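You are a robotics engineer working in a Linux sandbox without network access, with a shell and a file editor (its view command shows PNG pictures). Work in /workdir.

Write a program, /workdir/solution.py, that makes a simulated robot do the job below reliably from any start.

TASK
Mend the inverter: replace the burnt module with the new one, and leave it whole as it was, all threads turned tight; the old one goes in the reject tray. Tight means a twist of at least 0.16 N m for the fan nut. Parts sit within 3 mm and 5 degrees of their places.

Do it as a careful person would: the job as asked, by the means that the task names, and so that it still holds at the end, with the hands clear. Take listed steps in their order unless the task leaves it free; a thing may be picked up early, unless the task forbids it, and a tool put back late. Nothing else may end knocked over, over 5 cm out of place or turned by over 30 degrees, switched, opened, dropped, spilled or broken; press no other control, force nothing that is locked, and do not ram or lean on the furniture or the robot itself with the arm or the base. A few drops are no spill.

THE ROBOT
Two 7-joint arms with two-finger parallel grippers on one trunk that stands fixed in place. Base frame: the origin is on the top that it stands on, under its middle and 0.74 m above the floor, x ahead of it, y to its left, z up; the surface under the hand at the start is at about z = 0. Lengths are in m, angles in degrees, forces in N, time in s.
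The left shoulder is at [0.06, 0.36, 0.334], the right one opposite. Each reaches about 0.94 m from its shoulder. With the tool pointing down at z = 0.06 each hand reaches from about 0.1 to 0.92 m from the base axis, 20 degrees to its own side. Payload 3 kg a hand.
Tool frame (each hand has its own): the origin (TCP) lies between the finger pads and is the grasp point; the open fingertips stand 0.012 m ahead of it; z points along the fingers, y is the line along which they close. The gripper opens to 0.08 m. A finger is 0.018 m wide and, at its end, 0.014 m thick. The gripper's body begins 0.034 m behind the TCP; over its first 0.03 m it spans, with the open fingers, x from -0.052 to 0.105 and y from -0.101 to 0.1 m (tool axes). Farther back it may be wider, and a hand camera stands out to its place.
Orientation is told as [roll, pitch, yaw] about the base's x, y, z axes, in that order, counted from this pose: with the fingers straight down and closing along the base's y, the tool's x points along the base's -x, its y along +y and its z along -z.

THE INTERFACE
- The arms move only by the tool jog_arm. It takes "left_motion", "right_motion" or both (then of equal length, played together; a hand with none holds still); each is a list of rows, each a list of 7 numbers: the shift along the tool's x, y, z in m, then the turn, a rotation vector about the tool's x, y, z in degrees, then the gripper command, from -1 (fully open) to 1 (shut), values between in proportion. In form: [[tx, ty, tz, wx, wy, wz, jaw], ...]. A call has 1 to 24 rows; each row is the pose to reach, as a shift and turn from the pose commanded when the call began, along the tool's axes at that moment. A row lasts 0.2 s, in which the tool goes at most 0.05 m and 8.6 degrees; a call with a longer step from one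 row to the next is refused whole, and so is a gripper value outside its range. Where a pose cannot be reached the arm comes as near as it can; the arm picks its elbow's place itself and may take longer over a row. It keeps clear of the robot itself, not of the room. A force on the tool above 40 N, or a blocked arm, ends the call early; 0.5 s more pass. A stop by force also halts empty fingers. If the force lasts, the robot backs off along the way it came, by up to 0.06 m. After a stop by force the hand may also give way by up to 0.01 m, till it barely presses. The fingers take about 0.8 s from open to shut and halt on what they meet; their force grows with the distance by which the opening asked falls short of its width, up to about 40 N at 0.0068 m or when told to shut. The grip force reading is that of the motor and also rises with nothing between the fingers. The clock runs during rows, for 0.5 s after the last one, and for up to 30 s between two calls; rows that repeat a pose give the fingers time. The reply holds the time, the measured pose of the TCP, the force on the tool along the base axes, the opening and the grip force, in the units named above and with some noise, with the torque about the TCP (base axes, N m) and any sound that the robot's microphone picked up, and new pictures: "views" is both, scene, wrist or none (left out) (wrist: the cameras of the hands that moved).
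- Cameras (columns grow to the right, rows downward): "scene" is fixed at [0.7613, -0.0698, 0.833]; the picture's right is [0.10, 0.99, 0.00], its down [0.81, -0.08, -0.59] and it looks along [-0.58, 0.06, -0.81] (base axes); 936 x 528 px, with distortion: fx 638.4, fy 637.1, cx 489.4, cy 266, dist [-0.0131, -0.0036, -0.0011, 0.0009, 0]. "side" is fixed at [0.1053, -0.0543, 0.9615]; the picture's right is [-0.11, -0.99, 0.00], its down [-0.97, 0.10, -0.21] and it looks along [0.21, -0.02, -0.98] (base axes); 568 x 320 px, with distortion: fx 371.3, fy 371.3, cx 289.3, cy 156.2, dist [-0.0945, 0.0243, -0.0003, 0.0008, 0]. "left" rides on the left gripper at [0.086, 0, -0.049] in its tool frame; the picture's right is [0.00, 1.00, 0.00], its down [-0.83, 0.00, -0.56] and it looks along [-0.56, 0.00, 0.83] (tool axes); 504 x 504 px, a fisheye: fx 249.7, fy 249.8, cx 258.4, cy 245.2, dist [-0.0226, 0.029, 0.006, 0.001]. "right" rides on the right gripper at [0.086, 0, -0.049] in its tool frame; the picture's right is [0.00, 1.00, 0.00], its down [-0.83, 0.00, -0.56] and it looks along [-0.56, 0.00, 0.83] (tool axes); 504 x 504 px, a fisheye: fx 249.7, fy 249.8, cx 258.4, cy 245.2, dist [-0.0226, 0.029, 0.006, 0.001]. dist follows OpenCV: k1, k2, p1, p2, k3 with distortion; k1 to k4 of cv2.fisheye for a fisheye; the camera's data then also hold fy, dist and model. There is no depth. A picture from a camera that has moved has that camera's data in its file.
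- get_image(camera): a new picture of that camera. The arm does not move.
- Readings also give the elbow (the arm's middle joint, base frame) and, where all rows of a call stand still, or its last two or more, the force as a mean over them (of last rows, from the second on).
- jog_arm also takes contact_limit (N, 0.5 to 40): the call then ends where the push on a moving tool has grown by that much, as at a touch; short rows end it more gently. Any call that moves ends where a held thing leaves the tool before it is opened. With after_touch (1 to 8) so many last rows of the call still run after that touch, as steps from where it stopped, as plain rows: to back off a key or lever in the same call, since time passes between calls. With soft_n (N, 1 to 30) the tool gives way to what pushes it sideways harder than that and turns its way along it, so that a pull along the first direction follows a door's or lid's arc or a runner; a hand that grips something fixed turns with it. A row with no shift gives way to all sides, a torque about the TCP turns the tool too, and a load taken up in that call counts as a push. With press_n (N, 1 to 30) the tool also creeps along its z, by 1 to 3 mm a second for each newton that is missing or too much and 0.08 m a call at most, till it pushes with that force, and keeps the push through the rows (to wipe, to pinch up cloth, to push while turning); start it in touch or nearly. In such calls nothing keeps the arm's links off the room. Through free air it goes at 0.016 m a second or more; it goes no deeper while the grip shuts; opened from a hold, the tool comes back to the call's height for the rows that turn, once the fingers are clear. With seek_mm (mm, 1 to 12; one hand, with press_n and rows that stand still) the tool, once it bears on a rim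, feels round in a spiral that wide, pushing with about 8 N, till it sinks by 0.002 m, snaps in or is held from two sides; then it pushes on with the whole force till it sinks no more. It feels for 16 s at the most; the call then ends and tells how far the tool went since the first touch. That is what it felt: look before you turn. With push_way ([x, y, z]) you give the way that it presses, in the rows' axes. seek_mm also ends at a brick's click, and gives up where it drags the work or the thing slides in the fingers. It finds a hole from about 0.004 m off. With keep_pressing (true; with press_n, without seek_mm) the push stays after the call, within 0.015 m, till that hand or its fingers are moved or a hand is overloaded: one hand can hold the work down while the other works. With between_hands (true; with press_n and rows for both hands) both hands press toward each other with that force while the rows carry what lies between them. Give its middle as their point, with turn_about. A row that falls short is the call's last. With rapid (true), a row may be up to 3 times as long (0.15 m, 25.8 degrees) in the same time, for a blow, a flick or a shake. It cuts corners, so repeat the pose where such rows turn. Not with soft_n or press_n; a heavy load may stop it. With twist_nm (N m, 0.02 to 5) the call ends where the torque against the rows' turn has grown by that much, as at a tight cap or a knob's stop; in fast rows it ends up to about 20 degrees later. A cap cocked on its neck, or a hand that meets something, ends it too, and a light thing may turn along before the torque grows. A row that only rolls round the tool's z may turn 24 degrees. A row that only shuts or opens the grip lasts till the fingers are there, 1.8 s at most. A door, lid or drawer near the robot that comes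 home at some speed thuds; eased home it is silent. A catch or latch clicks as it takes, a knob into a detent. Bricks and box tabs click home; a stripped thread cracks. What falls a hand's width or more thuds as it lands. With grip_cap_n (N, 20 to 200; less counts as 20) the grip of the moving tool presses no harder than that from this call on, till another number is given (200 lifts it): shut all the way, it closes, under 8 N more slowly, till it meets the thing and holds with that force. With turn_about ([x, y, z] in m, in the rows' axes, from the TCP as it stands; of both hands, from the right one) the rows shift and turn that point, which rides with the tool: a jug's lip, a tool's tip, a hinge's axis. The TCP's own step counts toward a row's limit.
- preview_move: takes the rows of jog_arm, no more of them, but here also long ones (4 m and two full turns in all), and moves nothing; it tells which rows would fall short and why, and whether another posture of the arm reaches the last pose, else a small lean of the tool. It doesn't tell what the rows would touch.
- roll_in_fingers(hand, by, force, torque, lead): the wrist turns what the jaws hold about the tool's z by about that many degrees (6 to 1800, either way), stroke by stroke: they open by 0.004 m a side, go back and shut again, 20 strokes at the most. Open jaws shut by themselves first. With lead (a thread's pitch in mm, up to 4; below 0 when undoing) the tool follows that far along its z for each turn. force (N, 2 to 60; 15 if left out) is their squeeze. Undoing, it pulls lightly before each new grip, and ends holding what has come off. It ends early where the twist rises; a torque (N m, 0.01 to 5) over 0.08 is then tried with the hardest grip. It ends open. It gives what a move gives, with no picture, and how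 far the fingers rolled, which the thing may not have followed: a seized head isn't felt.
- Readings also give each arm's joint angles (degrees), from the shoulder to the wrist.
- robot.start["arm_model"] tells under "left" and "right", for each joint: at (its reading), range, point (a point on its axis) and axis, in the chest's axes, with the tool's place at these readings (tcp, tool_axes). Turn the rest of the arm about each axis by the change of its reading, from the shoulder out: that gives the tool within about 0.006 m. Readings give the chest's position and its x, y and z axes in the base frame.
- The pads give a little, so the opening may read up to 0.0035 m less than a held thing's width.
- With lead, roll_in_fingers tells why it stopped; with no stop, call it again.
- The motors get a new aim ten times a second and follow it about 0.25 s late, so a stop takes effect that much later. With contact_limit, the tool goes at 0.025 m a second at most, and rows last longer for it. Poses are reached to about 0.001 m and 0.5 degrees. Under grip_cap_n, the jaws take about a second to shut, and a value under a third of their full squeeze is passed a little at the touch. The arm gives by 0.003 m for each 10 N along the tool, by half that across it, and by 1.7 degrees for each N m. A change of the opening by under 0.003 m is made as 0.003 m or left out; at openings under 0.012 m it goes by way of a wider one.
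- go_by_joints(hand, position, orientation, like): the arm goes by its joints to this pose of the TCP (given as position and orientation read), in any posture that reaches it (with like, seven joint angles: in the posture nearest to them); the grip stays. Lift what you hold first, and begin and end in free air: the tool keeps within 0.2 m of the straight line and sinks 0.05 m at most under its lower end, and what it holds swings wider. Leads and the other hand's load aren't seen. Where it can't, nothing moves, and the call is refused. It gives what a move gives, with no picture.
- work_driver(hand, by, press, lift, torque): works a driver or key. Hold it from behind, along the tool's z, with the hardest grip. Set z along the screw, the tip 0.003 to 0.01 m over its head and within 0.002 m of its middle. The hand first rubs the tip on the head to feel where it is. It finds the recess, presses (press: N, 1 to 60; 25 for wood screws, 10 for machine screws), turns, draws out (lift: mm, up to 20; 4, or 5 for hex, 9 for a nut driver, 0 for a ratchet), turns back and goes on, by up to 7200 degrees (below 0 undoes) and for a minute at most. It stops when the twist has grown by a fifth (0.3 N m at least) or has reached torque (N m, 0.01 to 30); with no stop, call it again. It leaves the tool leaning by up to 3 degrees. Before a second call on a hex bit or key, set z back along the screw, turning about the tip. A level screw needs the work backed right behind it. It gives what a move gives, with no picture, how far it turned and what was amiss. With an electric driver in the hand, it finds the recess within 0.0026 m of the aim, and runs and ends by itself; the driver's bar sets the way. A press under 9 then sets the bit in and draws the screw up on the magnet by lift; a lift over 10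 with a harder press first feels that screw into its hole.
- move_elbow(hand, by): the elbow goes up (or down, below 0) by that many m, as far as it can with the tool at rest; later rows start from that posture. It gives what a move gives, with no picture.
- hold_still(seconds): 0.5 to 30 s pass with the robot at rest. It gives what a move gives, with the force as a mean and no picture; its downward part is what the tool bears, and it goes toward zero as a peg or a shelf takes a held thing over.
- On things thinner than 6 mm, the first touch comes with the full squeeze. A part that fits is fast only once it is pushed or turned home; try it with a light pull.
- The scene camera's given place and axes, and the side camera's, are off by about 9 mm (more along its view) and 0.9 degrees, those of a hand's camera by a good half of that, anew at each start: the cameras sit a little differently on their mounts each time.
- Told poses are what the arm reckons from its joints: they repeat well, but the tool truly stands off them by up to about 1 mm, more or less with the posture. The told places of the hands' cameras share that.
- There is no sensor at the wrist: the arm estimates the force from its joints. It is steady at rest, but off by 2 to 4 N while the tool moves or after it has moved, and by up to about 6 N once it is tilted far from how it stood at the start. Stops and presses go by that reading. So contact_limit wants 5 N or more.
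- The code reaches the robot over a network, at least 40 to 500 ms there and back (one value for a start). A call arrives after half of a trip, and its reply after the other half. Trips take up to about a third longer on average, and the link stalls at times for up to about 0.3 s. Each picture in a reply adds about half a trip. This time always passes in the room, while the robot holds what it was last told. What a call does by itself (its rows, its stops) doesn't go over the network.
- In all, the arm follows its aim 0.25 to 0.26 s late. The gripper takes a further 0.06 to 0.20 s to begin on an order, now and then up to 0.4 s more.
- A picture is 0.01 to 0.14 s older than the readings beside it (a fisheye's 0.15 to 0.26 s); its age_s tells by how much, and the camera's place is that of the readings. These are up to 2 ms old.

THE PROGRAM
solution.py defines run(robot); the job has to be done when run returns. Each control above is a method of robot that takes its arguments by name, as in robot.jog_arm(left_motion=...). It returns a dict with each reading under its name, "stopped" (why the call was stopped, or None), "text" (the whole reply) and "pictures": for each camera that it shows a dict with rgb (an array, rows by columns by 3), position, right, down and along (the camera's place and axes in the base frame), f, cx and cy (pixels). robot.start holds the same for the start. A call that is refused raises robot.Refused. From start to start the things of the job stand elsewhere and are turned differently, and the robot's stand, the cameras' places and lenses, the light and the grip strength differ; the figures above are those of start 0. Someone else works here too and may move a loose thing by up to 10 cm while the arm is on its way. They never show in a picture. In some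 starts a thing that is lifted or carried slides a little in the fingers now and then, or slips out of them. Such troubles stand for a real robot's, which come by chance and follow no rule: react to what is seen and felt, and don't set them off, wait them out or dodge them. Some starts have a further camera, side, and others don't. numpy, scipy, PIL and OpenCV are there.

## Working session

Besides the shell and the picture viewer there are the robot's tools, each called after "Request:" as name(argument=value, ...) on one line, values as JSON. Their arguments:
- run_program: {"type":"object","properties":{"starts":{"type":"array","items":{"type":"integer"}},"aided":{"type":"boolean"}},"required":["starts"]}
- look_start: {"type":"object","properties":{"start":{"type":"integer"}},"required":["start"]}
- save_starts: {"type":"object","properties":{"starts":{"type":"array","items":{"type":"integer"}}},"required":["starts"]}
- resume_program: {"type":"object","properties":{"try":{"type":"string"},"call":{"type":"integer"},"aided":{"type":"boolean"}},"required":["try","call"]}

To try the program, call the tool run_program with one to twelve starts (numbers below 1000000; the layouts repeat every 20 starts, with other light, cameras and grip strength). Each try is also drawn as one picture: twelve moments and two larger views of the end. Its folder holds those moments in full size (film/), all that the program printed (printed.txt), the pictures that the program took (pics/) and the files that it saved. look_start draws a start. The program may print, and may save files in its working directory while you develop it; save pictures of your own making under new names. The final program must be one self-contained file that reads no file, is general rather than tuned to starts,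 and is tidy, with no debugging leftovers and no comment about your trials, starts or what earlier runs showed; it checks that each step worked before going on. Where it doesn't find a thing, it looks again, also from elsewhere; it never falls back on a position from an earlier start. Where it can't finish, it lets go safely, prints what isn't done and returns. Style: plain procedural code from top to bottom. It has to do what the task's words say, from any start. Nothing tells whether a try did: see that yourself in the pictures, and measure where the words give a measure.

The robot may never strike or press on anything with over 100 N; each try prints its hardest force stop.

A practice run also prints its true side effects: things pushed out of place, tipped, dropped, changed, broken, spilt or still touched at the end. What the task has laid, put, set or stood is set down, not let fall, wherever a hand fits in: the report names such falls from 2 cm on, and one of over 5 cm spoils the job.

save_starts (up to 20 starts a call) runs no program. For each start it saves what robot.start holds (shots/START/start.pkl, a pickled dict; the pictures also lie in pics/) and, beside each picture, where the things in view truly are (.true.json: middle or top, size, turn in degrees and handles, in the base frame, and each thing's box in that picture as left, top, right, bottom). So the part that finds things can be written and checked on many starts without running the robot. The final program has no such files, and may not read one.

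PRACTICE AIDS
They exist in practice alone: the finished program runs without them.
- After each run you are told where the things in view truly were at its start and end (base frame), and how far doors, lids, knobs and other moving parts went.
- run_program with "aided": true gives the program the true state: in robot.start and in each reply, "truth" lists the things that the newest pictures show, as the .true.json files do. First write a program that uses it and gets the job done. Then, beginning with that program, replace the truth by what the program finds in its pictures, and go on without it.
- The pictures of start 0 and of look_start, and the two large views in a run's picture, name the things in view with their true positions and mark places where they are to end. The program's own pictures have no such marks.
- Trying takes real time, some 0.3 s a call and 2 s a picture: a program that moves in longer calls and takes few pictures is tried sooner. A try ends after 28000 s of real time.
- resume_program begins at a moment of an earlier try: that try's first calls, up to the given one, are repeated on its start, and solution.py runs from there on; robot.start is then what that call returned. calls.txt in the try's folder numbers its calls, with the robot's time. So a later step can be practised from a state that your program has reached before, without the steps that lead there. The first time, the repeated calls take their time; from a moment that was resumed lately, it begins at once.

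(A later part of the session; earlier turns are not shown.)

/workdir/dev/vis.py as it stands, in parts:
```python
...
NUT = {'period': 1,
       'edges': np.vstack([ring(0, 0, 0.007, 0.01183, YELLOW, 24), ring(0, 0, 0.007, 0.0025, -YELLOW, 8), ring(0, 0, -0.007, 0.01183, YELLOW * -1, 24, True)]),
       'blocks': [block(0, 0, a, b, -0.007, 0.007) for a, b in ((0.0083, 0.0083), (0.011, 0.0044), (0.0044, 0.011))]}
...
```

View /workdir/view/a.png

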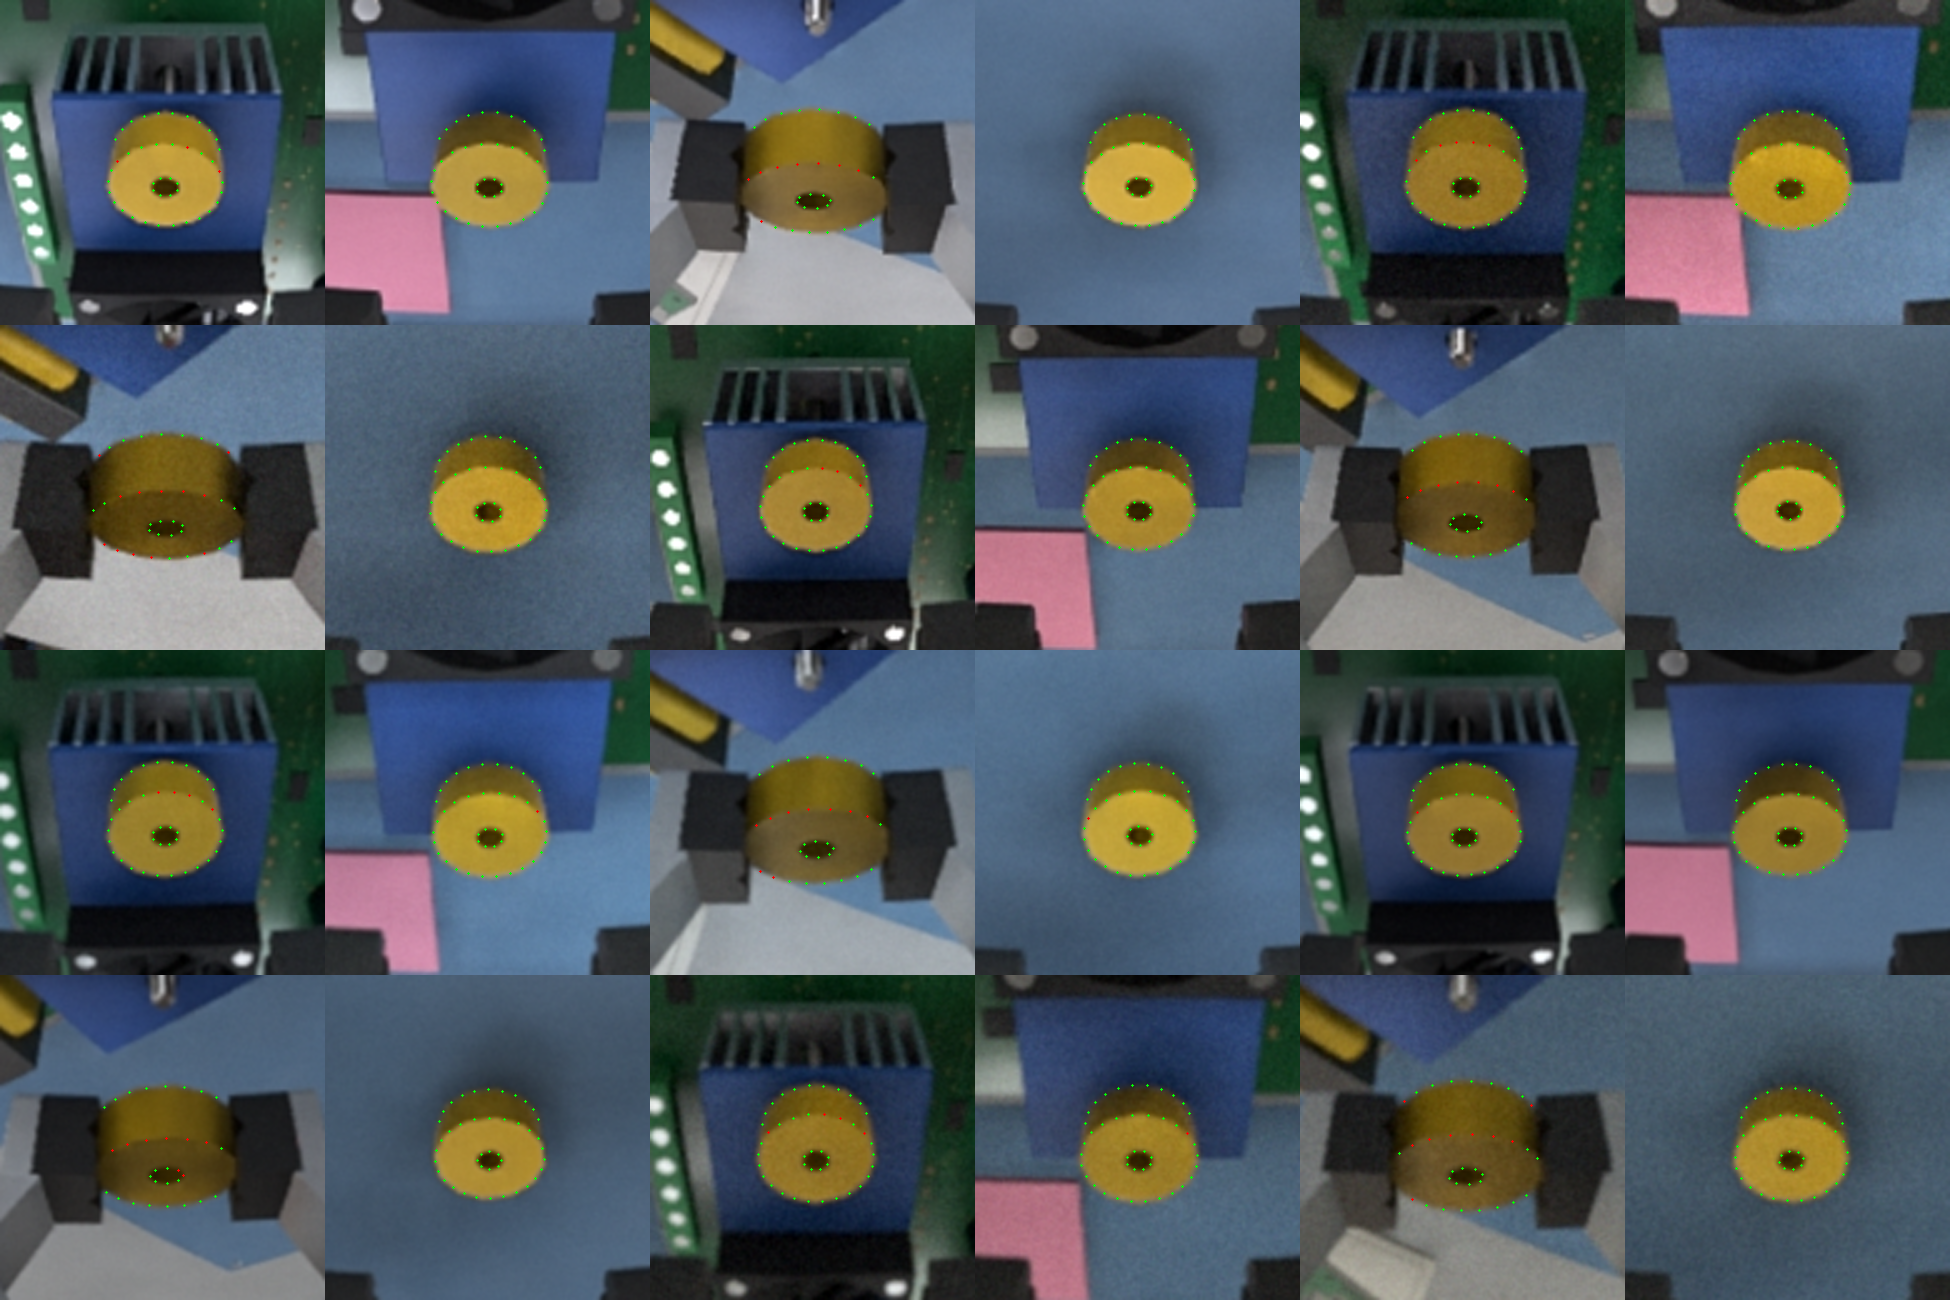

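```bash
cd /workdir; sed -i 's/ring(0, 0, 0.007, 0.01183, YELLOW, 24), ring(0, 0, 0.007, 0.0025, -YELLOW, 8), ring(0, 0, -0.007, 0.01183, YELLOW \* -1, 24, True)/ring(0, 0, 0.007, 0.01185, YELLOW, 24), ring(0, 0, 0.007, 0.0026, -YELLOW, 8), ring(0, 0, -0.0031, 0.0117, YELLOW, 24, True)/' dev/vis.py; grep -n "0.0031" dev/vis.py | head -2; cat dev/ex16.py dev/ex17.py; for r in 019 020; do echo == $r; cut -c1-190 runs/${r}_start1/log.txt | sed 's/\[0\.35[0-9]*, /[/; s/ \[[-0-9,]*\] *$//' | head -90; done
```

```text
195:       'edges': np.vstack([ring(0, 0, 0.007, 0.01185, YELLOW, 24), ring(0, 0, 0.007, 0.0026, -YELLOW, 8), ring(0, 0, -0.0031, 0.0117, YELLOW, 24, True)]),
def torque(n=3):
    T = []
    for i in range(n):
        S['last'] = robot.hold_still(seconds=0.5); T.append(S['last']['left_ft_torque'][2])
        if 'heard' in S['last']['text']: log('!')
    return np.mean(T), np.std(T)
def note(tag):
    t = torque()
    r = robot.get_image(camera='left')
    with open('log.txt', 'a') as f: f.write('%s lag %.1f cmd %.1f T %.3f %.3f w %s %s\n' % (tag, (S['last']['left_orientation'][2] - split(*S['aim']['left'])[0] + 180) % 360 - 180, split(*S['aim']['left'])[0], t[0], t[1], S['last']['left_gripper_width'], [t['yaw'] for t in r['truth'] if t['name'] in ('fan nut', 'inverter chassis')]))
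def work(y, steps, start):
    up(0.125, loaded=True); move([0.354, y, 0.125], ori(0, 0, start), jaw=jaw_of(0.034)); up(0.0925, step=0.02, hold=1)
    note('open')
    grip(1)
    for s in steps:
        r = rows_call(spin(s, 1, each=12))
        if 'heard' in r['text'] or r['stopped']: log('!')
        note('step')
        if abs(S['last']['left_ft_torque'][2]) > 0.6: break
    grip(jaw_of(0.034))
def run(rb):
    global robot
    robot = rb
    init(robot)
    work(0.007, [3, 3, 4, 5] + [10] * 9, -45)
    work(-0.117, [-1, -1, -2, -3, -5, -10, -10, -20], -90)
def torque(n=3):
    T = []
    for i in range(n):
        S['last'] = robot.hold_still(seconds=0.5); T.append(S['last']['left_ft_torque'][2])
        if 'heard' in S['last']['text']: log('!')
    return np.mean(T), np.std(T)
def note(tag):
    t = torque()
    r = robot.get_image(camera='left')
    with open('log.txt', 'a') as f: f.write('%s lag %.1f cmd %.1f T %.3f %.3f w %s %s\n' % (tag, (S['last']['left_orientation'][2] - split(*S['aim']['left'])[0] + 180) % 360 - 180, split(*S['aim']['left'])[0], t[0], t[1], S['last']['left_gripper_width'], [t['yaw'] for t in r['truth'] if t['name'] in ('fan nut', 'inverter chassis')]))
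def work(y, steps, start):
    up(0.125, loaded=True); move([0.353, y, 0.125], ori(0, 0, start), jaw=jaw_of(0.034)); up(0.0925, step=0.02, hold=1)
    note('open')
    grip(1)
    for s in steps:
        r = rows_call(spin(s, 1, each=12))
        if 'heard' in r['text'] or r['stopped']: log('!')
        note('step')
        if abs(S['last']['left_ft_torque'][2]) > 0.6: break
    grip(jaw_of(0.034))

def run(rb):
    global robot
    robot = rb
    init(robot)
    work(0.0068, [10] * 16, -20)
    work(-0.1175, [10] * 8, -45)
    work(0.0068, [10] * 6, -45)
    work(0.0068, [-1, -1, -2, -3, -5, -10, -10, -20], -90)
    work(-0.1175, [-1, -1, -2, -3, -5, -10, -10, -20], -90)
== 019
open lag 0.1 cmd -45.0 T 0.077 0.009 w 0.0334 [-90.0, -90.0, -90.0]
step lag 0.4 cmd -48.0 T 0.240 0.008 w 0.023 [-90.0, -90.0, -90.0]
step lag 0.7 cmd -51.0 T 0.230 0.008 w 0.023 [-90.0, -90.0, -90.0]
step lag 0.5 cmd -55.0 T 0.193 0.009 w 0.0227 [-90.0, -90.0, -90.0]
step lag 0.3 cmd -60.0 T 0.103 0.009 w 0.0224 [-90.0, -90.0, -90.0]
step lag 0.5 cmd -70.0 T 0.473 0.005 w 0.0218 [-90.0, -90.0, -90.0]
step lag 0.7 cmd -80.0 T 0.433 0.009 w 0.0227 [-90.0, -90.0, -90.0]
step lag 0.8 cmd -90.0 T 0.280 0.008 w 0.0232 [-90.0, -90.0, -90.0]
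step lag 0.4 cmd -100.0 T 0.077 0.012 w 0.0227 [-90.0, -90.0, -90.0]
step lag 0.0 cmd -110.0 T -0.177 0.054 w 0.0218 [-90.0, -90.0, -90.0]
step lag 0.8 cmd -120.0 T 0.510 0.022 w 0.0222 [-90.0, -90.0, -90.0]
step lag 0.8 cmd -130.0 T 0.260 0.008 w 0.023 [-90.0, -90.0, -90.0]
step lag 0.4 cmd -140.0 T 0.187 0.005 w 0.023 [-90.0, -90.0, -90.0]
step lag 0.4 cmd -150.0 T -0.060 0.000 w 0.0224 [-90.0, -90.0, -90.0]
open lag 0.3 cmd -90.0 T 0.110 0.008 w 0.0344 [-90.0, -90.0, -90.0]
step lag 0.0 cmd -89.0 T -0.097 0.009 w 0.023 [-90.0, -89.0, -90.0]
step lag -0.1 cmd -88.0 T -0.143 0.005 w 0.023 [-90.0, -89.0, -90.0]
step lag -0.1 cmd -86.0 T -0.103 0.005 w 0.023 [-90.0, -87.0, -90.0]
step lag 0.0 cmd -83.0 T -0.003 0.005 w 0.023 [-90.0, -85.0, -90.0]
step lag -0.2 cmd -78.0 T -0.043 0.005 w 0.023 [-90.0, -80.0, -90.0]
step lag 0.1 cmd -68.0 T 0.153 0.005 w 0.023 [-90.0, -70.0, -90.0]
step lag 0.1 cmd -58.0 T 0.013 0.012 w 0.023 [-90.0, -60.0, -90.0]
step lag 0.2 cmd -38.0 T 0.187 0.005 w 0.023 [-90.0, -40.0, -90.0]
== 020
open lag -0.3 cmd -20.0 T 0.120 0.000 w 0.0338 [-165.0, -163.0, -90.0]
step lag -0.2 cmd -30.0 T 0.210 0.029 w 0.0232 [-165.0, -163.0, -90.0]
step lag -0.5 cmd -40.0 T 0.003 0.033 w 0.0227 [-165.0, -163.0, -90.0]
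step lag -0.2 cmd -50.0 T 0.033 0.068 w 0.0218 [-164.0, -163.0, -90.0]
step lag 0.0 cmd -60.0 T 0.067 0.042 w 0.0218 [-171.0, -163.0, -90.0]
step lag 0.2 cmd -70.0 T 0.207 0.066 w 0.0218 [180.0, -163.0, -90.0]
step lag 0.1 cmd -80.0 T 0.393 0.017 w 0.0218 [171.0, -163.0, -90.0]
step lag 0.1 cmd -90.0 T 0.160 0.071 w 0.0227 [170.0, -163.0, -90.0]
step lag -0.2 cmd -100.0 T 0.130 0.036 w 0.0232 [170.0, -163.0, -90.0]
step lag -0.3 cmd -110.0 T 0.013 0.033 w 0.0227 [170.0, -163.0, -90.0]
step lag -0.2 cmd -120.0 T -0.003 0.009 w 0.0218 [170.0, -163.0, -90.0]
step lag 0.2 cmd -130.0 T 0.230 0.016 w 0.0222 [169.0, -163.0, -90.0]
step lag 0.1 cmd -140.0 T 0.143 0.041 w 0.023 [169.0, -163.0, -90.0]
step lag -0.1 cmd -150.0 T 0.063 0.025 w 0.023 [169.0, -163.0, -90.0]
step lag -0.2 cmd -160.0 T 0.003 0.059 w 0.0224 [169.0, -163.0, -90.0]
step lag 0.1 cmd -170.0 T 0.220 0.028 w 0.0218 [169.0, -163.0, -90.0]
step lag -0.1 cmd -180.0 T 0.277 0.083 w 0.0227 [168.0, -163.0, -90.0]
open lag -0.2 cmd -45.0 T 0.160 0.008 w 0.0338 [168.0, -163.0, -90.0]
step lag 0.3 cmd -55.0 T 0.220 0.079 w 0.0218 [168.0, -165.0, -90.0]
step lag 0.1 cmd -65.0 T 0.320 0.029 w 0.0227 [168.0, -165.0, -90.0]
step lag -0.3 cmd -75.0 T 0.027 0.026 w 0.0232 [168.0, -165.0, -90.0]
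step lag -0.2 cmd -85.0 T 0.043 0.025 w 0.0227 [168.0, -165.0, -90.0]
step lag -0.3 cmd -95.0 T -0.177 0.085 w 0.0218 [168.0, -165.0, -90.0]
step lag -0.0 cmd -105.0 T 0.247 0.063 w 0.0221 [168.0, -168.0, -90.0]
step lag -0.0 cmd -115.0 T 0.130 0.085 w 0.0229 [168.0, -168.0, -90.0]
step lag -0.4 cmd -125.0 T -0.060 0.029 w 0.023 [168.0, -168.0, -90.0]
open lag -0.5 cmd -45.0 T 0.107 0.005 w 0.0341 [168.0, -168.0, -90.0]
step lag 0.1 cmd -55.0 T 0.183 0.093 w 0.0232 [168.0, -168.0, -90.0]
step lag -0.5 cmd -65.0 T -0.007 0.049 w 0.0229 [168.0, -168.0, -90.0]
step lag -0.5 cmd -75.0 T -0.257 0.019 w 0.0219 [169.0, -168.0, -90.0]
step lag 0.1 cmd -85.0 T 0.310 0.057 w 0.0221 [167.0, -168.0, -90.0]
step lag 0.1 cmd -95.0 T 0.180 0.008 w 0.0229 [167.0, -168.0, -90.0]
step lag -0.2 cmd -105.0 T 0.080 0.078 w 0.023 [167.0, -168.0, -90.0]
open lag -0.1 cmd -90.0 T -0.070 0.000 w 0.0341 [167.0, -168.0, -90.0]
step lag 0.0 cmd -89.0 T 0.050 0.085 w 0.0224 [167.0, -168.0, -90.0]
step lag 0.0 cmd -88.0 T 0.160 0.045 w 0.0222 [167.0, -168.0, -90.0]
step lag 0.0 cmd -86.0 T 0.247 0.075 w 0.0221 [167.0, -168.0, -90.0]
step lag -0.1 cmd -83.0 T 0.237 0.076 w 0.0218 [167.0, -168.0, -90.0]
step lag -0.5 cmd -78.0 T 0.057 0.059 w 0.0218 [168.0, -168.0, -90.0]
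step lag -0.5 cmd -68.0 T 0.063 0.097 w 0.0218 [177.0, -168.0, -90.0]
step lag -0.3 cmd -58.0 T -0.100 0.028 w 0.0218 [-173.0, -168.0, -90.0]
step lag -0.5 cmd -38.0 T -0.080 0.099 w 0.0218 [-153.0, -168.0, -90.0]
open lag -0.3 cmd -90.0 T 0.123 0.005 w 0.0338 [-152.0, -168.0, -90.0]
step lag -0.4 cmd -89.0 T -0.040 0.067 w 0.0226 [-152.0, -167.0, -90.0]
step lag -0.4 cmd -88.0 T -0.067 0.097 w 0.0226 [-152.0, -166.0, -90.0]
step lag -0.5 cmd -86.0 T 0.000 0.098 w 0.0227 [-152.0, -165.0, -90.0]
step lag -0.4 cmd -83.0 T 0.057 0.092 w 0.0229 [-152.0, -164.0, -90.0]
step lag -0.3 cmd -78.0 T -0.050 0.051 w 0.023 [-152.0, -164.0, -90.0]
step lag 0.0 cmd -68.0 T 0.120 0.024 w 0.023 [-152.0, -163.0, -90.0]
step lag 0.0 cmd -58.0 T 0.197 0.031 w 0.0222 [-152.0, -163.0, -90.0]
step lag -0.2 cmd -38.0 T 0.037 0.082 w 0.0218 [-152.0, -151.0, -90.0]
```

```bash
cd /workdir; ls runs/020_start1 runs/018_start1; cat dev/ex14.py dev/ex15.py; for r in 014 015 016 017 018; do echo == $r; cut -c1-230 runs/${r}_start1/log.txt | sed 's/\[0\.35[0-9]*, /[/; s/ \[[-0-9,]*\] *$//' | head -34; done
```

```text
runs/018_start1:
calls.txt
film
film.png
log.txt
pics
printed.txt
solution.py

runs/020_start1:
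calls.txt
film
film.png
log.txt
pics
printed.txt
solution.py
def torque(n=5):
    T = []
    for i in range(n):
        S['last'] = robot.hold_still(seconds=0.5); T.append(S['last']['left_ft_torque'][2])
    return np.mean(T), np.std(T)
def note(tag):
    t = torque()
    r = robot.get_image(camera='left')
    with open('log.txt', 'a') as f: f.write('%s yaw %.1f cmd %.1f T %.3f %.3f F %s %s\n' % (tag, S['last']['left_orientation'][2], split(*S['aim']['left'])[0], t[0], t[1], S['last']['left_mean force'], [(t['name'][:5], t['yaw']) for t in r['truth'] if t['name'] in ('fan nut', 'inverter chassis')]))
def run(rb):
    global robot
    robot = rb
    init(robot)
    move([0.353, 0.0068, 0.0925], ori(0, 0, -45), hold=1)
    note('open')
    rows_call([[0, 0, 0, 0, 0, 3, S['jaw']['left']]] * 2); note('open+')
    rows_call([[0, 0, 0, 0, 0, -3, S['jaw']['left']]] * 2); note('open-')
    grip(1); log('grip'); note('grip')
    for k in range(24):
        r = rows_call([[0, 0, 0, 0, 0, 1.0 if k < 8 else 3.0, 1]] * 2)
        if 'heard' in r['text'] or r['stopped']: log('!')
        note('step')
    grip(jaw_of(0.034)); note('open')
def torque(n=3):
    T = []
    for i in range(n):
        S['last'] = robot.hold_still(seconds=0.5); T.append(S['last']['left_ft_torque'][2])
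        if 'heard' in S['last']['text']: log('!')
    return np.mean(T), np.std(T)
def note(tag):
    t = torque()
    r = robot.get_image(camera='left')
    with open('log.txt', 'a') as f: f.write('%s lag %.1f cmd %.1f T %.3f %.3f Fz %s %s\n' % (tag, (S['last']['left_orientation'][2] - split(*S['aim']['left'])[0] + 180) % 360 - 180, split(*S['aim']['left'])[0], t[0], t[1], S['last']['left_mean force'][2], [t['yaw'] for t in r['truth'] if t['name'] in ('fan nut', 'inverter chassis')]))
def work(y, steps, start):
    up(0.125, loaded=True); move([0.353, y, 0.125], ori(0, 0, start)); up(0.0925, step=0.02, hold=1)
    note('open')
    grip(1)
    for s in steps:
        r = rows_call(spin(s, 1, each=12))
        if 'heard' in r['text'] or r['stopped']: log('!')
        note('step')
        if abs(S['last']['left_ft_torque'][2]) > 0.6: break
    grip(jaw_of(0.034))
def run(rb):
    global robot
    robot = rb
    init(robot)
    work(-0.1175, [200, 30, 20], 30)
    work(0.0068, [200, 30, 20], 30)
    work(-0.1175, [10] * 4, -45)
    work(0.0068, [10] * 4, -45)
    work(-0.1175, [10] * 10, -45)
    work(0.0068, [10] * 10, -45)
== 014
pressed t=492.5 [-0.1175, 0.0975] d[0.4, 0.1, 1.0] [0.4, 0.1, 36.6] F[5.7, -1.0, 1.8] T0.16 w0.0218 30.8  
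stroke0 t=495.6 [-0.1172, 0.0972] d[-0.4, 0.4, 1.2] [0.2, 0.1, 116.7] F[1.2, -0.1, 3.3] T0.11 w0.0218 30.9  
   truth [('fan nut', [0.39, 0.275, 0.015], -147.0, 0), ('fan nut', [-0.118, 0.089], 50.0, 0), ('inverter chassis', [0.372, -0.056, 0.047], -90.0, 0)]
pull t=496.8 [-0.1172, 0.0972] d[-0.4, 0.4, -2.8] [0.2, 0.1, 116.6] F[3.8, -1.6, -5.4] T0.14 w0.0218 31.2  
grip t=503.9 [-0.1174, 0.0965] d[0.2, 0.2, 0.1] [-0.2, 0.2, 36.7] F[4.1, -0.3, -0.3] T0.03 w0.0224 31.7  
stroke1 t=507.3 [-0.1172, 0.0959] d[-0.6, 0.4, -0.0] [0.1, -0.1, 116.6] F[3.7, 1.0, 1.6] T0.06 w0.0224 31.1  
   truth [('fan nut', [0.39, 0.275, 0.015], -147.0, 0), ('fan nut', [-0.118, 0.089], 131.0, 0), ('inverter chassis', [0.371, -0.056, 0.047], -90.0, 0)]
grip t=513.5 [-0.1175, 0.0961] d[-0.1, 0.1, 0.3] [0.1, 0.3, 36.8] F[2.9, 0.7, -0.4] T0.02 w0.023 30.3  
stroke2 t=518.2 [-0.1174, 0.0955] d[-0.6, 0.2, 0.2] [0.1, -0.2, 116.4] F[1.6, -1.8, 0.0] T0.03 w0.023 30.9  
   truth [('fan nut', [0.39, 0.275, 0.015], -147.0, 0), ('fan nut', [-0.118, 0.088], -148.0, 0), ('inverter chassis', [0.371, -0.056, 0.047], -90.0, 0)]
grip t=524.3 [-0.1173, 0.0958] d[0.0, 0.3, 0.6] [0.2, 0.4, 36.6] F[2.7, 0.0, 0.5] T0.11 w0.023 30.9  
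stroke3 t=527.3 [-0.1173, 0.0951] d[-0.6, 0.3, 0.4] [0.2, -0.1, 116.4] F[1.6, -1.5, 1.1] T0.2 w0.023 30.8  
   truth [('fan nut', [0.39, 0.275, 0.015], -147.0, 0), ('fan nut', [-0.118, 0.087], -68.0, 0), ('inverter chassis', [0.371, -0.056, 0.047], -90.0, 0)]
grip t=533.6 [-0.1168, 0.0946] d[0.0, 0.8, 0.0] [0.0, -0.1, 36.8] F[3.6, 0.7, 1.2] T0.07 w0.0222 30.5  
stroke4 t=536.8 [-0.1168, 0.0938] d[-1.2, 0.8, -0.3] [0.0, 0.0, 116.3] F[0.0, 4.2, 0.2] T0.09 w0.0222 31.3  
   truth [('fan nut', [0.39, 0.275, 0.015], -147.0, 0), ('fan nut', [-0.118, 0.087], 11.0, 0), ('inverter chassis', [0.371, -0.055, 0.047], -90.0, 0)]
grip t=542.9 [-0.1172, 0.0944] d[-0.4, 0.4, 0.4] [-0.1, 0.2, 36.6] F[2.3, 2.5, 0.3] T0.16 w0.0218 30.9  
stroke5 t=545.9 [-0.1171, 0.094] d[-1.0, 0.5, 0.5] [0.0, 0.0, 116.3] F[-1.2, 3.1, 3.0] T-0.07 w0.0218 31.1  
   truth [('fan nut', [0.39, 0.275, 0.015], -147.0, 0), ('fan nut', [-0.118, 0.086], 92.0, 0), ('inverter chassis', [0.371, -0.055, 0.047], -90.0, 0)]
grip t=552.1 [-0.1169, 0.0938] d[0.3, 0.7, 0.4] [0.2, 0.4, 36.7] F[2.5, 0.5, 0.7] T0.09 w0.0227 30.3  
stroke6 t=555.1 [-0.1164, 0.0932] d[-1.3, 1.2, 0.3] [0.1, -0.2, 116.3] F[-0.9, 3.1, 1.8] T0.12 w0.0227 31.1  
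   truth [('fan nut', [0.39, 0.275, 0.015], -147.0, 0), ('fan nut', [-0.118, 0.085], 173.0, 0), ('inverter chassis', [0.371, -0.055, 0.047], -90.0, 0)]
grip t=561.9 [-0.1168, 0.0934] d[0.2, 0.8, 0.6] [-0.1, 0.2, 36.8] F[1.5, 0.5, 1.1] T-0.01 w0.0232 30.8  
stroke7 t=567.0 [-0.1164, 0.0928] d[-1.2, 1.2, 0.5] [0.1, -0.2, 116.6] F[-0.2, 2.5, 0.9] T0.09 w0.0232 31.0  
   truth [('fan nut', [0.39, 0.275, 0.015], -147.0, 0), ('fan nut', [-0.117, 0.085], -107.0, 0), ('inverter chassis', [0.371, -0.055, 0.047], -90.0, 0)]
grip t=573.1 [-0.1171, 0.0928] d[-0.2, 0.5, 0.6] [0.0, 0.1, 36.6] F[1.5, 2.1, 1.2] T0.02 w0.0229 30.7  
stroke8 t=577.3 [-0.117, 0.0924] d[-1.1, 0.6, 0.7] [-0.1, -0.2, 116.4] F[-1.7, 3.1, 2.7] T0.09 w0.0229 30.6  
   truth [('fan nut', [0.39, 0.275, 0.015], -147.0, 0), ('fan nut', [-0.118, 0.084], -28.0, 0), ('inverter chassis', [0.371, -0.055, 0.047], -90.0, 0)]
grip t=584.3 [-0.117, 0.0917] d[-0.3, 0.6, 0.1] [0.1, 0.2, 36.6] F[0.9, 2.1, 1.3] T0.01 w0.0218 31.0  
stroke9 t=588.6 [-0.1174, 0.0914] d[0.0, 0.0, 0.0] [-0.2, -0.1, 168.7] F[1.3, 1.1, 0.7] T0.06 w0.0218 30.9 STOP 
   truth [('fan nut', [0.39, 0.275, 0.015], -147.0, 0), ('fan nut', [-0.117, 0.084], 103.0, 0), ('inverter chassis', [0.371, -0.055, 0.047], -90.0, 0)]
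rest t=590.0 [-0.1174, 0.0914] d[0.0, 0.0, 0.0] [-0.5, 0.0, 168.7] F[2.0, -0.1, 1.1] T0.03 w0.0218 30.5  
step t=591.3 [-0.1174, 0.0913] d[0.0, 0.0, -0.1] [-0.5, 0.0, 166.8] F[4.3, 0.9, 0.1] T0.11 w0.0218 30.3  
step t=592.5 [-0.1174, 0.0913] d[0.0, 0.0, -0.1] [-0.3, 0.1, 164.6] F[2.0, 1.3, 1.4] T0.15 w0.0218 30.7  
== 015
pressed t=492.5 [-0.1173, 0.0975] d[0.4, 0.3, 1.0] [0.4, 0.1, 36.5] F[2.8, 1.1, 2.7] T0.16 w0.0218 31.4  
stroke0 t=495.6 [-0.1174, 0.0969] d[-0.4, 0.2, 0.9] [0.1, 0.0, 116.6] F[2.0, 2.5, 3.7] T0.1 w0.0218 30.9  
stroke1 t=504.6 [-0.1174, 0.0959] d[-0.6, 0.2, -0.0] [0.2, 0.1, 116.6] F[2.1, 0.7, 1.2] T-0.01 w0.0226 30.8  
stroke2 t=513.6 [-0.1174, 0.0957] d[-0.8, 0.2, 0.4] [0.0, -0.3, 116.6] F[0.0, 2.4, 0.2] T0.03 w0.023 30.9  
stroke3 t=522.5 [-0.1169, 0.0945] d[-1.0, 0.7, -0.2] [0.0, -0.1, 116.4] F[0.9, 3.2, 0.1] T0.06 w0.023 30.4  
stroke4 t=531.6 [-0.1172, 0.0939] d[-1.1, 0.4, -0.2] [0.0, 0.0, 116.2] F[-1.3, 4.2, 1.4] T0.13 w0.0221 30.7  
stroke5 t=541.0 [-0.1171, 0.0936] d[-1.1, 0.5, 0.1] [0.1, -0.1, 116.2] F[-1.1, 2.6, 0.9] T0.06 w0.0218 31.2  
stroke6 t=550.8 [-0.1173, 0.0934] d[-0.9, 0.3, 0.5] [0.1, -0.1, 116.4] F[-1.4, 2.1, 1.9] T-0.02 w0.0227 30.8  
   truth [('finned heat sink', [-0.055, 0.06], -90.0, 0), ('fan nut', [0.39, 0.275, 0.015], -147.0, 0), ('fan nut', [0.353, -0.118, 0.085], 173.0, 0), ('inverter chassis', [0.371, -0.056, 0.047], -90.0, 0)]
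nut t=563.8 [0.388, 0.2748, 0.0217] d[-1.0, -0.3, -0.5] [0.3, -0.4, -90.0] F[2.0, 2.6, 0.7] T0.13 w0.0226 30.6  
== 016
before t=565.3 [0.3882, 0.2754, 0.1241] d[0.0, 0.0, 0.0] [0.3, -0.3, -90.0] F[2.3, 0.4, 0.2] T0.06 w0.0226 31.5
goj t=568.4 [0.0058, 0.1594] d[-0.3, -0.5, -0.6] [0.2, 0.0, -90.0] F[2.7, 0.7, -0.3] T0.06 w0.0226 31.0
touch t=574.7 [0.0067, 0.0969] d[-0.4, 0.4, 0.0] [0.2, 0.2, 44.8] F[1.6, 2.1, 1.2] T0.12 w0.0216 30.6 [72,13,-20,145,11,24,87] STOP 
pressed t=575.7 [0.0067, 0.0969] d[-0.3, 0.4, 0.4] [0.1, 0.1, 44.8] F[2.5, 2.4, 0.9] T0.11 w0.0218 30.7
stroke0 t=579.0 [0.0068, 0.0965] d[-0.8, 0.5, 0.5] [0.0, 0.1, 124.2] F[0.3, 3.7, 2.6] T0.0 w0.0216 30.9
stroke1 t=588.8 [0.0068, 0.0959] d[-0.7, 0.5, 0.0] [0.1, -0.1, 124.1] F[-0.6, 4.0, 2.4] T0.03 w0.0226 31.1
stroke2 t=598.3 [0.0068, 0.0951] d[-0.7, 0.5, -0.2] [0.0, 0.2, 124.5] F[-1.4, 5.0, 1.4] T0.13 w0.023 31.2
stroke3 t=608.2 [0.0067, 0.0942] d[-0.5, 0.4, -0.5] [-0.2, 0.1, 124.4] F[-0.4, 2.2, -0.1] T0.0 w0.023 30.8
stroke4 t=617.9 [0.007, 0.0941] d[-0.9, 0.7, 0.0] [-0.1, 0.1, 124.3] F[0.2, 2.4, 0.6] T0.03 w0.0218 30.9
stroke5 t=627.5 [0.0065, 0.0933] d[-0.3, 0.2, -0.2] [0.0, 0.0, 124.3] F[1.2, 3.8, 1.6] T0.02 w0.0221 30.9
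stroke6 t=636.8 [0.0068, 0.0926] d[-0.9, 0.5, -0.3] [0.0, -0.1, 124.4] F[0.3, 4.5, 1.1] T-0.01 w0.023 30.5
   truth [('finned heat sink', [-0.055, 0.06], -90.0, 0), ('fan nut', [0.353, 0.007, 0.085], 175.0, 0), ('fan nut', [0.353, -0.117, 0.085], 173.0, 0), ('inverter chassis', [0.371, -0.055, 0.047], -90.0, 0)]
roll t=673.8 [0.0068, 0.0911] d[-0.7, 0.5, -1.4] [0.0, 0.2, 138.3] F[3.0, 1.0, 1.3] T0.11 w0.0368 0.1 [11,16,36,144,-24,24,-154] STOP ['fingers rolled: 311.0', 'strokes: 4', 'stopped: the twist at the wrist rose to the tor
   truth [('finned heat sink', [-0.055, 0.06], -90.0, 0), ('fan nut', [0.353, 0.007, 0.085], -155.0, 0), ('fan nut', [0.353, -0.117, 0.085], 173.0, 0), ('inverter chassis', [0.371, -0.055, 0.047], -90.0, 0)]
== 017
open yaw -45.0 cmd -45.0 T 0.014 0.008 F [2.7, 1.17, 0.29] [('fan n', -155.0), ('fan n', 173.0), ('inver', -90.0)]
open+ yaw -48.1 cmd -48.0 T 0.060 0.006 F [2.14, 0.93, 0.2] [('fan n', -155.0), ('fan n', 173.0), ('inver', -90.0)]
open- yaw -45.3 cmd -45.0 T 0.086 0.005 F [2.89, 1.42, 0.22] [('fan n', -155.0), ('fan n', 173.0), ('inver', -90.0)]
grip t=701.3 [0.0067, 0.0924] d[-0.2, -0.1, -0.1] [-0.3, 0.0, -44.8] F[3.0, -0.9, 0.2] T0.12 w0.0218 30.8
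grip yaw -45.0 cmd -45.0 T 0.154 0.034 F [3.18, 1.63, 0.89] [('fan n', -156.0), ('fan n', 173.0), ('inver', -90.0)]
step yaw -45.9 cmd -46.0 T 0.130 0.052 F [2.65, 1.84, 1.59] [('fan n', -157.0), ('fan n', 173.0), ('inver', -90.0)]
step yaw -47.0 cmd -47.0 T 0.122 0.043 F [2.55, 2.05, 0.1] [('fan n', -158.0), ('fan n', 173.0), ('inver', -90.0)]
step yaw -47.9 cmd -48.0 T 0.066 0.038 F [2.62, 0.34, 0.85] [('fan n', -159.0), ('fan n', 173.0), ('inver', -90.0)]
step yaw -48.9 cmd -49.0 T 0.138 0.007 F [2.12, 0.49, 0.01] [('fan n', -160.0), ('fan n', 173.0), ('inver', -90.0)]
step yaw -49.9 cmd -50.0 T 0.080 0.032 F [2.18, 1.55, 2.32] [('fan n', -161.0), ('fan n', 173.0), ('inver', -90.0)]
step yaw -50.8 cmd -51.0 T 0.096 0.035 F [2.97, 0.62, 2.43] [('fan n', -162.0), ('fan n', 173.0), ('inver', -90.0)]
step yaw -51.9 cmd -52.0 T 0.112 0.015 F [3.24, 0.18, 1.15] [('fan n', -164.0), ('fan n', 173.0), ('inver', -90.0)]
step yaw -52.9 cmd -53.0 T 0.126 0.039 F [2.99, -0.07, -0.15] [('fan n', -164.0), ('fan n', 173.0), ('inver', -90.0)]
step yaw -55.9 cmd -56.0 T 0.094 0.025 F [2.92, 0.98, 0.76] [('fan n', -168.0), ('fan n', 173.0), ('inver', -90.0)]
step yaw -58.8 cmd -59.0 T 0.034 0.045 F [3.47, 0.69, 0.96] [('fan n', -170.0), ('fan n', 173.0), ('inver', -90.0)]
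step yaw -62.0 cmd -62.0 T -0.002 0.013 F [2.68, 0.67, 2.24] [('fan n', -174.0), ('fan n', 173.0), ('inver', -90.0)]
! t=783.7 [0.0067, 0.0922] d[-0.2, -0.1, -0.3] [0.0, 0.0, -64.9] F[4.3, -0.5, 0.8] T0.18 w0.0218 30.7 [37,13,12,145,-7,22,-9] ['heard: pop']
step yaw -65.0 cmd -65.0 T 0.116 0.019 F [3.53, 1.31, 1.01] [('fan n', -177.0), ('fan n', 173.0), ('inver', -90.0)]
step yaw -67.9 cmd -68.0 T 0.096 0.036 F [3.05, 0.82, 2.21] [('fan n', -179.0), ('fan n', 173.0), ('inver', -90.0)]
step yaw -70.8 cmd -71.0 T 0.068 0.037 F [2.49, 0.3, 1.01] [('fan n', 178.0), ('fan n', 173.0), ('inver', -90.0)]
step yaw -73.8 cmd -74.0 T 0.172 0.050 F [3.4, 1.15, 1.27] [('fan n', 175.0), ('fan n', 173.0), ('inver', -90.0)]
step yaw -76.8 cmd -77.0 T 0.230 0.033 F [2.2, 1.35, 1.98] [('fan n', 172.0), ('fan n', 173.0), ('inver', -90.0)]
step yaw -80.0 cmd -80.0 T 0.056 0.014 F [2.29, 0.48, 2.01] [('fan n', 169.0), ('fan n', 173.0), ('inver', -90.0)]
step yaw -83.0 cmd -83.0 T 0.144 0.048 F [2.38, 1.21, 0.96] [('fan n', 165.0), ('fan n', 173.0), ('inver', -90.0)]
step yaw -85.9 cmd -86.0 T 0.150 0.041 F [3.39, 0.73, 1.32] [('fan n', 163.0), ('fan n', 173.0), ('inver', -90.0)]
! t=838.9 [0.0068, 0.0922] d[-0.1, 0.0, -0.3] [0.0, -0.2, -88.7] F[4.9, -0.4, 0.5] T0.22 w0.0218 31.1 [33,13,16,145,-9,22,-32] ['heard: pop']
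step yaw -88.9 cmd -89.0 T 0.112 0.029 F [2.79, 0.4, 1.2] [('fan n', 160.0), ('fan n', 173.0), ('inver', -90.0)]
step yaw -91.9 cmd -92.0 T 0.138 0.030 F [2.49, 1.38, -1.05] [('fan n', 157.0), ('fan n', 174.0), ('inver', -90.0)]
step yaw -94.9 cmd -95.0 T 0.026 0.042 F [3.66, 0.43, 0.69] [('fan n', 154.0), ('fan n', 174.0), ('inver', -90.0)]
step yaw -97.9 cmd -98.0 T 0.128 0.075 F [1.33, 1.04, 1.28] [('fan n', 151.0), ('fan n', 174.0), ('inver', -90.0)]
step yaw -100.8 cmd -101.0 T 0.128 0.025 F [3.04, 2.09, 0.44] [('fan n', 148.0), ('fan n', 174.0), ('inver', -90.0)]
open yaw -100.8 cmd -101.0 T 0.082 0.007 F [2.08, 1.33, 0.33] [('fan n', 148.0), ('fan n', 174.0), ('inver', -90.0)]
== 018
open lag 0.2 cmd 30.0 T -0.013 0.005 Fz 0.17 [175.0, 173.0, -90.0]
step lag -0.0 cmd -170.0 T 0.077 0.005 Fz 0.83 [175.0, -26.0, -90.0]
step lag 0.2 cmd -200.0 T 0.110 0.022 Fz 1.59 [175.0, -56.0, -90.0]
step lag 0.0 cmd -220.0 T 0.180 0.016 Fz -0.06 [175.0, -76.0, -90.0]
open lag 0.1 cmd 30.0 T 0.017 0.012 Fz 0.33 [175.0, -76.0, -90.0]
step lag 0.3 cmd -170.0 T 0.117 0.012 Fz 1.31 [-13.0, -76.0, -90.0]
step lag 0.2 cmd -200.0 T 0.043 0.026 Fz 0.71 [-43.0, -76.0, -90.0]
step lag 0.2 cmd -220.0 T 0.123 0.033 Fz 1.16 [-63.0, -76.0, -90.0]
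open lag 0.0 cmd -45.0 T 0.060 0.000 Fz 0.53 [-63.0, -76.0, -90.0]
step lag 0.0 cmd -55.0 T 0.060 0.016 Fz 0.58 [-63.0, -78.0, -90.0]
step lag 0.2 cmd -65.0 T 0.113 0.050 Fz 2.18 [-63.0, -88.0, -90.0]
step lag 0.1 cmd -75.0 T 0.107 0.031 Fz 1.31 [-63.0, -98.0, -90.0]
step lag 0.4 cmd -85.0 T 0.043 0.068 Fz 0.95 [-63.0, -107.0, -90.0]
open lag 0.1 cmd -45.0 T 0.130 0.000 Fz 1.24 [-63.0, -107.0, -90.0]
step lag 0.4 cmd -55.0 T 0.130 0.022 Fz 0.86 [-73.0, -107.0, -90.0]
step lag 0.5 cmd -65.0 T 0.147 0.012 Fz 0.73 [-84.0, -107.0, -90.0]
step lag 0.3 cmd -75.0 T 0.200 0.022 Fz 1.12 [-94.0, -107.0, -90.0]
step lag 0.2 cmd -85.0 T 0.197 0.012 Fz 0.83 [-105.0, -107.0, -90.0]
open lag 0.1 cmd -45.0 T 0.037 0.005 Fz 1.19 [-105.0, -107.0, -90.0]
step lag 0.3 cmd -55.0 T 0.250 0.050 Fz 1.39 [-105.0, -118.0, -90.0]
step lag 0.5 cmd -65.0 T 0.193 0.059 Fz 1.8 [-105.0, -128.0, -90.0]
step lag 0.4 cmd -75.0 T 0.300 0.014 Fz 1.08 [-105.0, -139.0, -90.0]
step lag 0.3 cmd -85.0 T 0.227 0.005 Fz 1.3 [-105.0, -149.0, -90.0]
step lag 0.3 cmd -95.0 T 0.307 0.052 Fz 1.3 [-105.0, -159.0, -90.0]
step lag 0.3 cmd -105.0 T 0.277 0.039 Fz 1.58 [-105.0, -160.0, -90.0]
step lag 0.3 cmd -115.0 T 0.147 0.090 Fz 2.3 [-105.0, -160.0, -90.0]
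step lag -0.0 cmd -125.0 T 0.003 0.087 Fz 0.7 [-105.0, -160.0, -90.0]
step lag 0.1 cmd -135.0 T 0.027 0.031 Fz 2.3 [-105.0, -160.0, -90.0]
step lag 0.6 cmd -145.0 T 0.287 0.033 Fz 1.98 [-105.0, -163.0, -90.0]
open lag 0.0 cmd -45.0 T 0.090 0.008 Fz 1.42 [-105.0, -163.0, -90.0]
step lag 0.4 cmd -55.0 T 0.190 0.008 Fz 0.98 [-105.0, -163.0, -90.0]
step lag -0.1 cmd -65.0 T 0.107 0.049 Fz 1.18 [-105.0, -163.0, -90.0]
step lag 0.2 cmd -75.0 T 0.080 0.041 Fz 1.53 [-105.0, -163.0, -90.0]
step lag 0.2 cmd -85.0 T 0.247 0.050 Fz 1.9 [-106.0, -163.0, -90.0]
```

```bash
cd /workdir; tail -n +34 runs/018_start1/log.txt | cut -c1-200; head -c 600 runs/018_start1/printed.txt; tail -5 runs/018_start1/calls.txt | cut -c1-200; grep -n "" runs/020_start1/calls.txt | sed -n '1,3p' | cut -c1-300; tail -3 runs/020_start1/calls.txt | cut -c1-200
```

```text
step lag 0.2 cmd -85.0 T 0.247 0.050 Fz 1.9 [-106.0, -163.0, -90.0]
step lag 0.4 cmd -95.0 T 0.280 0.033 Fz 1.51 [-115.0, -163.0, -90.0]
step lag 0.5 cmd -105.0 T 0.227 0.034 Fz 2.34 [-125.0, -163.0, -90.0]
step lag 0.5 cmd -115.0 T 0.223 0.024 Fz 2.25 [-135.0, -163.0, -90.0]
step lag 0.4 cmd -125.0 T 0.237 0.026 Fz 1.17 [-145.0, -163.0, -90.0]
step lag 0.5 cmd -135.0 T 0.323 0.045 Fz 1.98 [-155.0, -163.0, -90.0]
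step lag 0.3 cmd -145.0 T 0.287 0.037 Fz 0.17 [-165.0, -163.0, -90.0]
680 865.9 s hold_still
681 867.0 s hold_still
682 868.1 s hold_still
683 868.2 s get_image
684 869.4 s jog_arm
1:1 1.0 s jog_arm
2:2 4.0 s jog_arm
3:3 5.2 s jog_arm
957 1125.8 s hold_still
958 1125.9 s get_image
959 1127.0 s jog_arm
```

```bash
cd /workdir; df -h . | tail -1; du -sh runs; ls runs/011_start1/pics | head -8; cat runs/011_start1/pics/$(ls runs/011_start1/pics | grep -v true | grep json | sed -n 6p); echo; head -12 runs/011_start1/calls.txt; grep -h "preview" runs/009_start17/printed.txt runs/009_start2/printed.txt | cut -c1-600 | head -5; python3 - <<'E'
import json,glob
for s in range(20):
    for f in glob.glob(f'/workdir/shots/{s}/pics/*scene.true.json'):
        j=json.load(open(f)); j=j if isinstance(j,list) else j.get('things',j)
        L=[t for t in j if 'leaflet' in t['name'] and 'centre' in t]; B=[t for t in j if 'bracket' in t['name'] and 'centre' in t]
        if L and B: print(s,round(L[0]['centre'][0]-B[0]['centre'][0],3),L[0]['centre'],L[0]['size'],L[0]['yaw'])
E
```

```text
/dev/vda        252G  2.1G   80G   3% /
637M	runs
000_left.json
000_left.png
000_right.json
000_right.png
000_scene.json
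000_scene.png
000_side.json
000_side.png
{"position": [0.3537, 0.0931, 0.1835], "right": [1.0, -0.0027, -0.0001], "down": [-0.0022, -0.8239, 0.5666], "along": [-0.0017, -0.5666, -0.8239], "f": 249.7, "cx": 258.4, "cy": 245.2, "fy": 249.8, "dist": [-0.0226, 0.029, 0.006, 0.001], "model": "fisheye", "age_s": 0.21}
1 1.0 s jog_arm
2 4.0 s jog_arm
3 5.2 s jog_arm
4 7.4 s go_by_joints
5 8.4 s jog_arm
6 8.6 s get_image
7 9.9 s jog_arm
8 10.0 s get_image
9 14.9 s jog_arm
10 15.1 s get_image
11 16.4 s jog_arm
12 17.6 s jog_arm
   preview ['every row is in reach'] ['stopped', 'text', 'every row is in reach', 'truth', 'pictures']
   preview ['every row is in reach'] ['stopped', 'text', 'every row is in reach', 'truth', 'pictures']
   preview ['every row is in reach'] ['stopped', 'text', 'every row is in reach', 'truth', 'pictures']
   preview ['every row is in reach'] ['stopped', 'text', 'every row is in reach', 'truth', 'pictures']
   preview ["left hand would fall short: row 7, 8, 9, 10, 11, 12 (row 7: the arm would meet the robot's body; short by 0.001 m and 20.0 degrees; another posture of the arm reaches the last pose)"] ['stopped', 'text', 'left hand would fall short', 'truth', 'pictures']
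0 0.311 [0.615, 0.004, 0.133] [0.42, 0.193, 0.265] -94.0
1 0.317 [0.671, -0.05, 0.133] [0.42, 0.193, 0.265] -94.0
2 0.302 [0.556, -0.028, 0.133] [0.42, 0.193, 0.265] -91.0
3 0.319 [0.623, -0.05, 0.133] [0.42, 0.193, 0.265] -91.0
4 0.308 [0.612, -0.067, 0.133] [0.42, 0.193, 0.265] -89.0
5 0.32 [0.674, -0.034, 0.133] [0.42, 0.193, 0.265] -88.0
6 0.308 [0.562, -0.017, 0.133] [0.42, 0.193, 0.265] -94.0
7 0.313 [0.667, 0.051, 0.133] [0.42, 0.193, 0.265] -89.0
8 0.3 [0.554, 0.031, 0.133] [0.42, 0.193, 0.265] -94.0
9 0.31 [0.614, 0.023, 0.133] [0.42, 0.193, 0.265] -90.0
10 0.308 [0.562, 0.02, 0.133] [0.42, 0.193, 0.265] -84.0
11 0.293 [0.597, 0.013, 0.133] [0.42, 0.193, 0.265] -88.0
12 0.298 [0.652, -0.021, 0.133] [0.42, 0.193, 0.265] -89.0
13 0.323 [0.677, -0.054, 0.133] [0.42, 0.193, 0.265] -87.0
14 0.319 [0.623, 0.044, 0.133] [0.42, 0.193, 0.265] -93.0
15 0.316 [0.62, 0.13, 0.133] [0.42, 0.193, 0.265] -87.0
16 0.296 [0.65, 0.03, 0.133] [0.42, 0.193, 0.265] -90.0
17 0.307 [0.561, -0.023, 0.133] [0.42, 0.193, 0.265] -94.0
18 0.314 [0.618, -0.054, 0.133] [0.42, 0.193, 0.265] -87.0
19 0.307 [0.561, -0.086, 0.133] [0.42, 0.193, 0.265] -86.0
```

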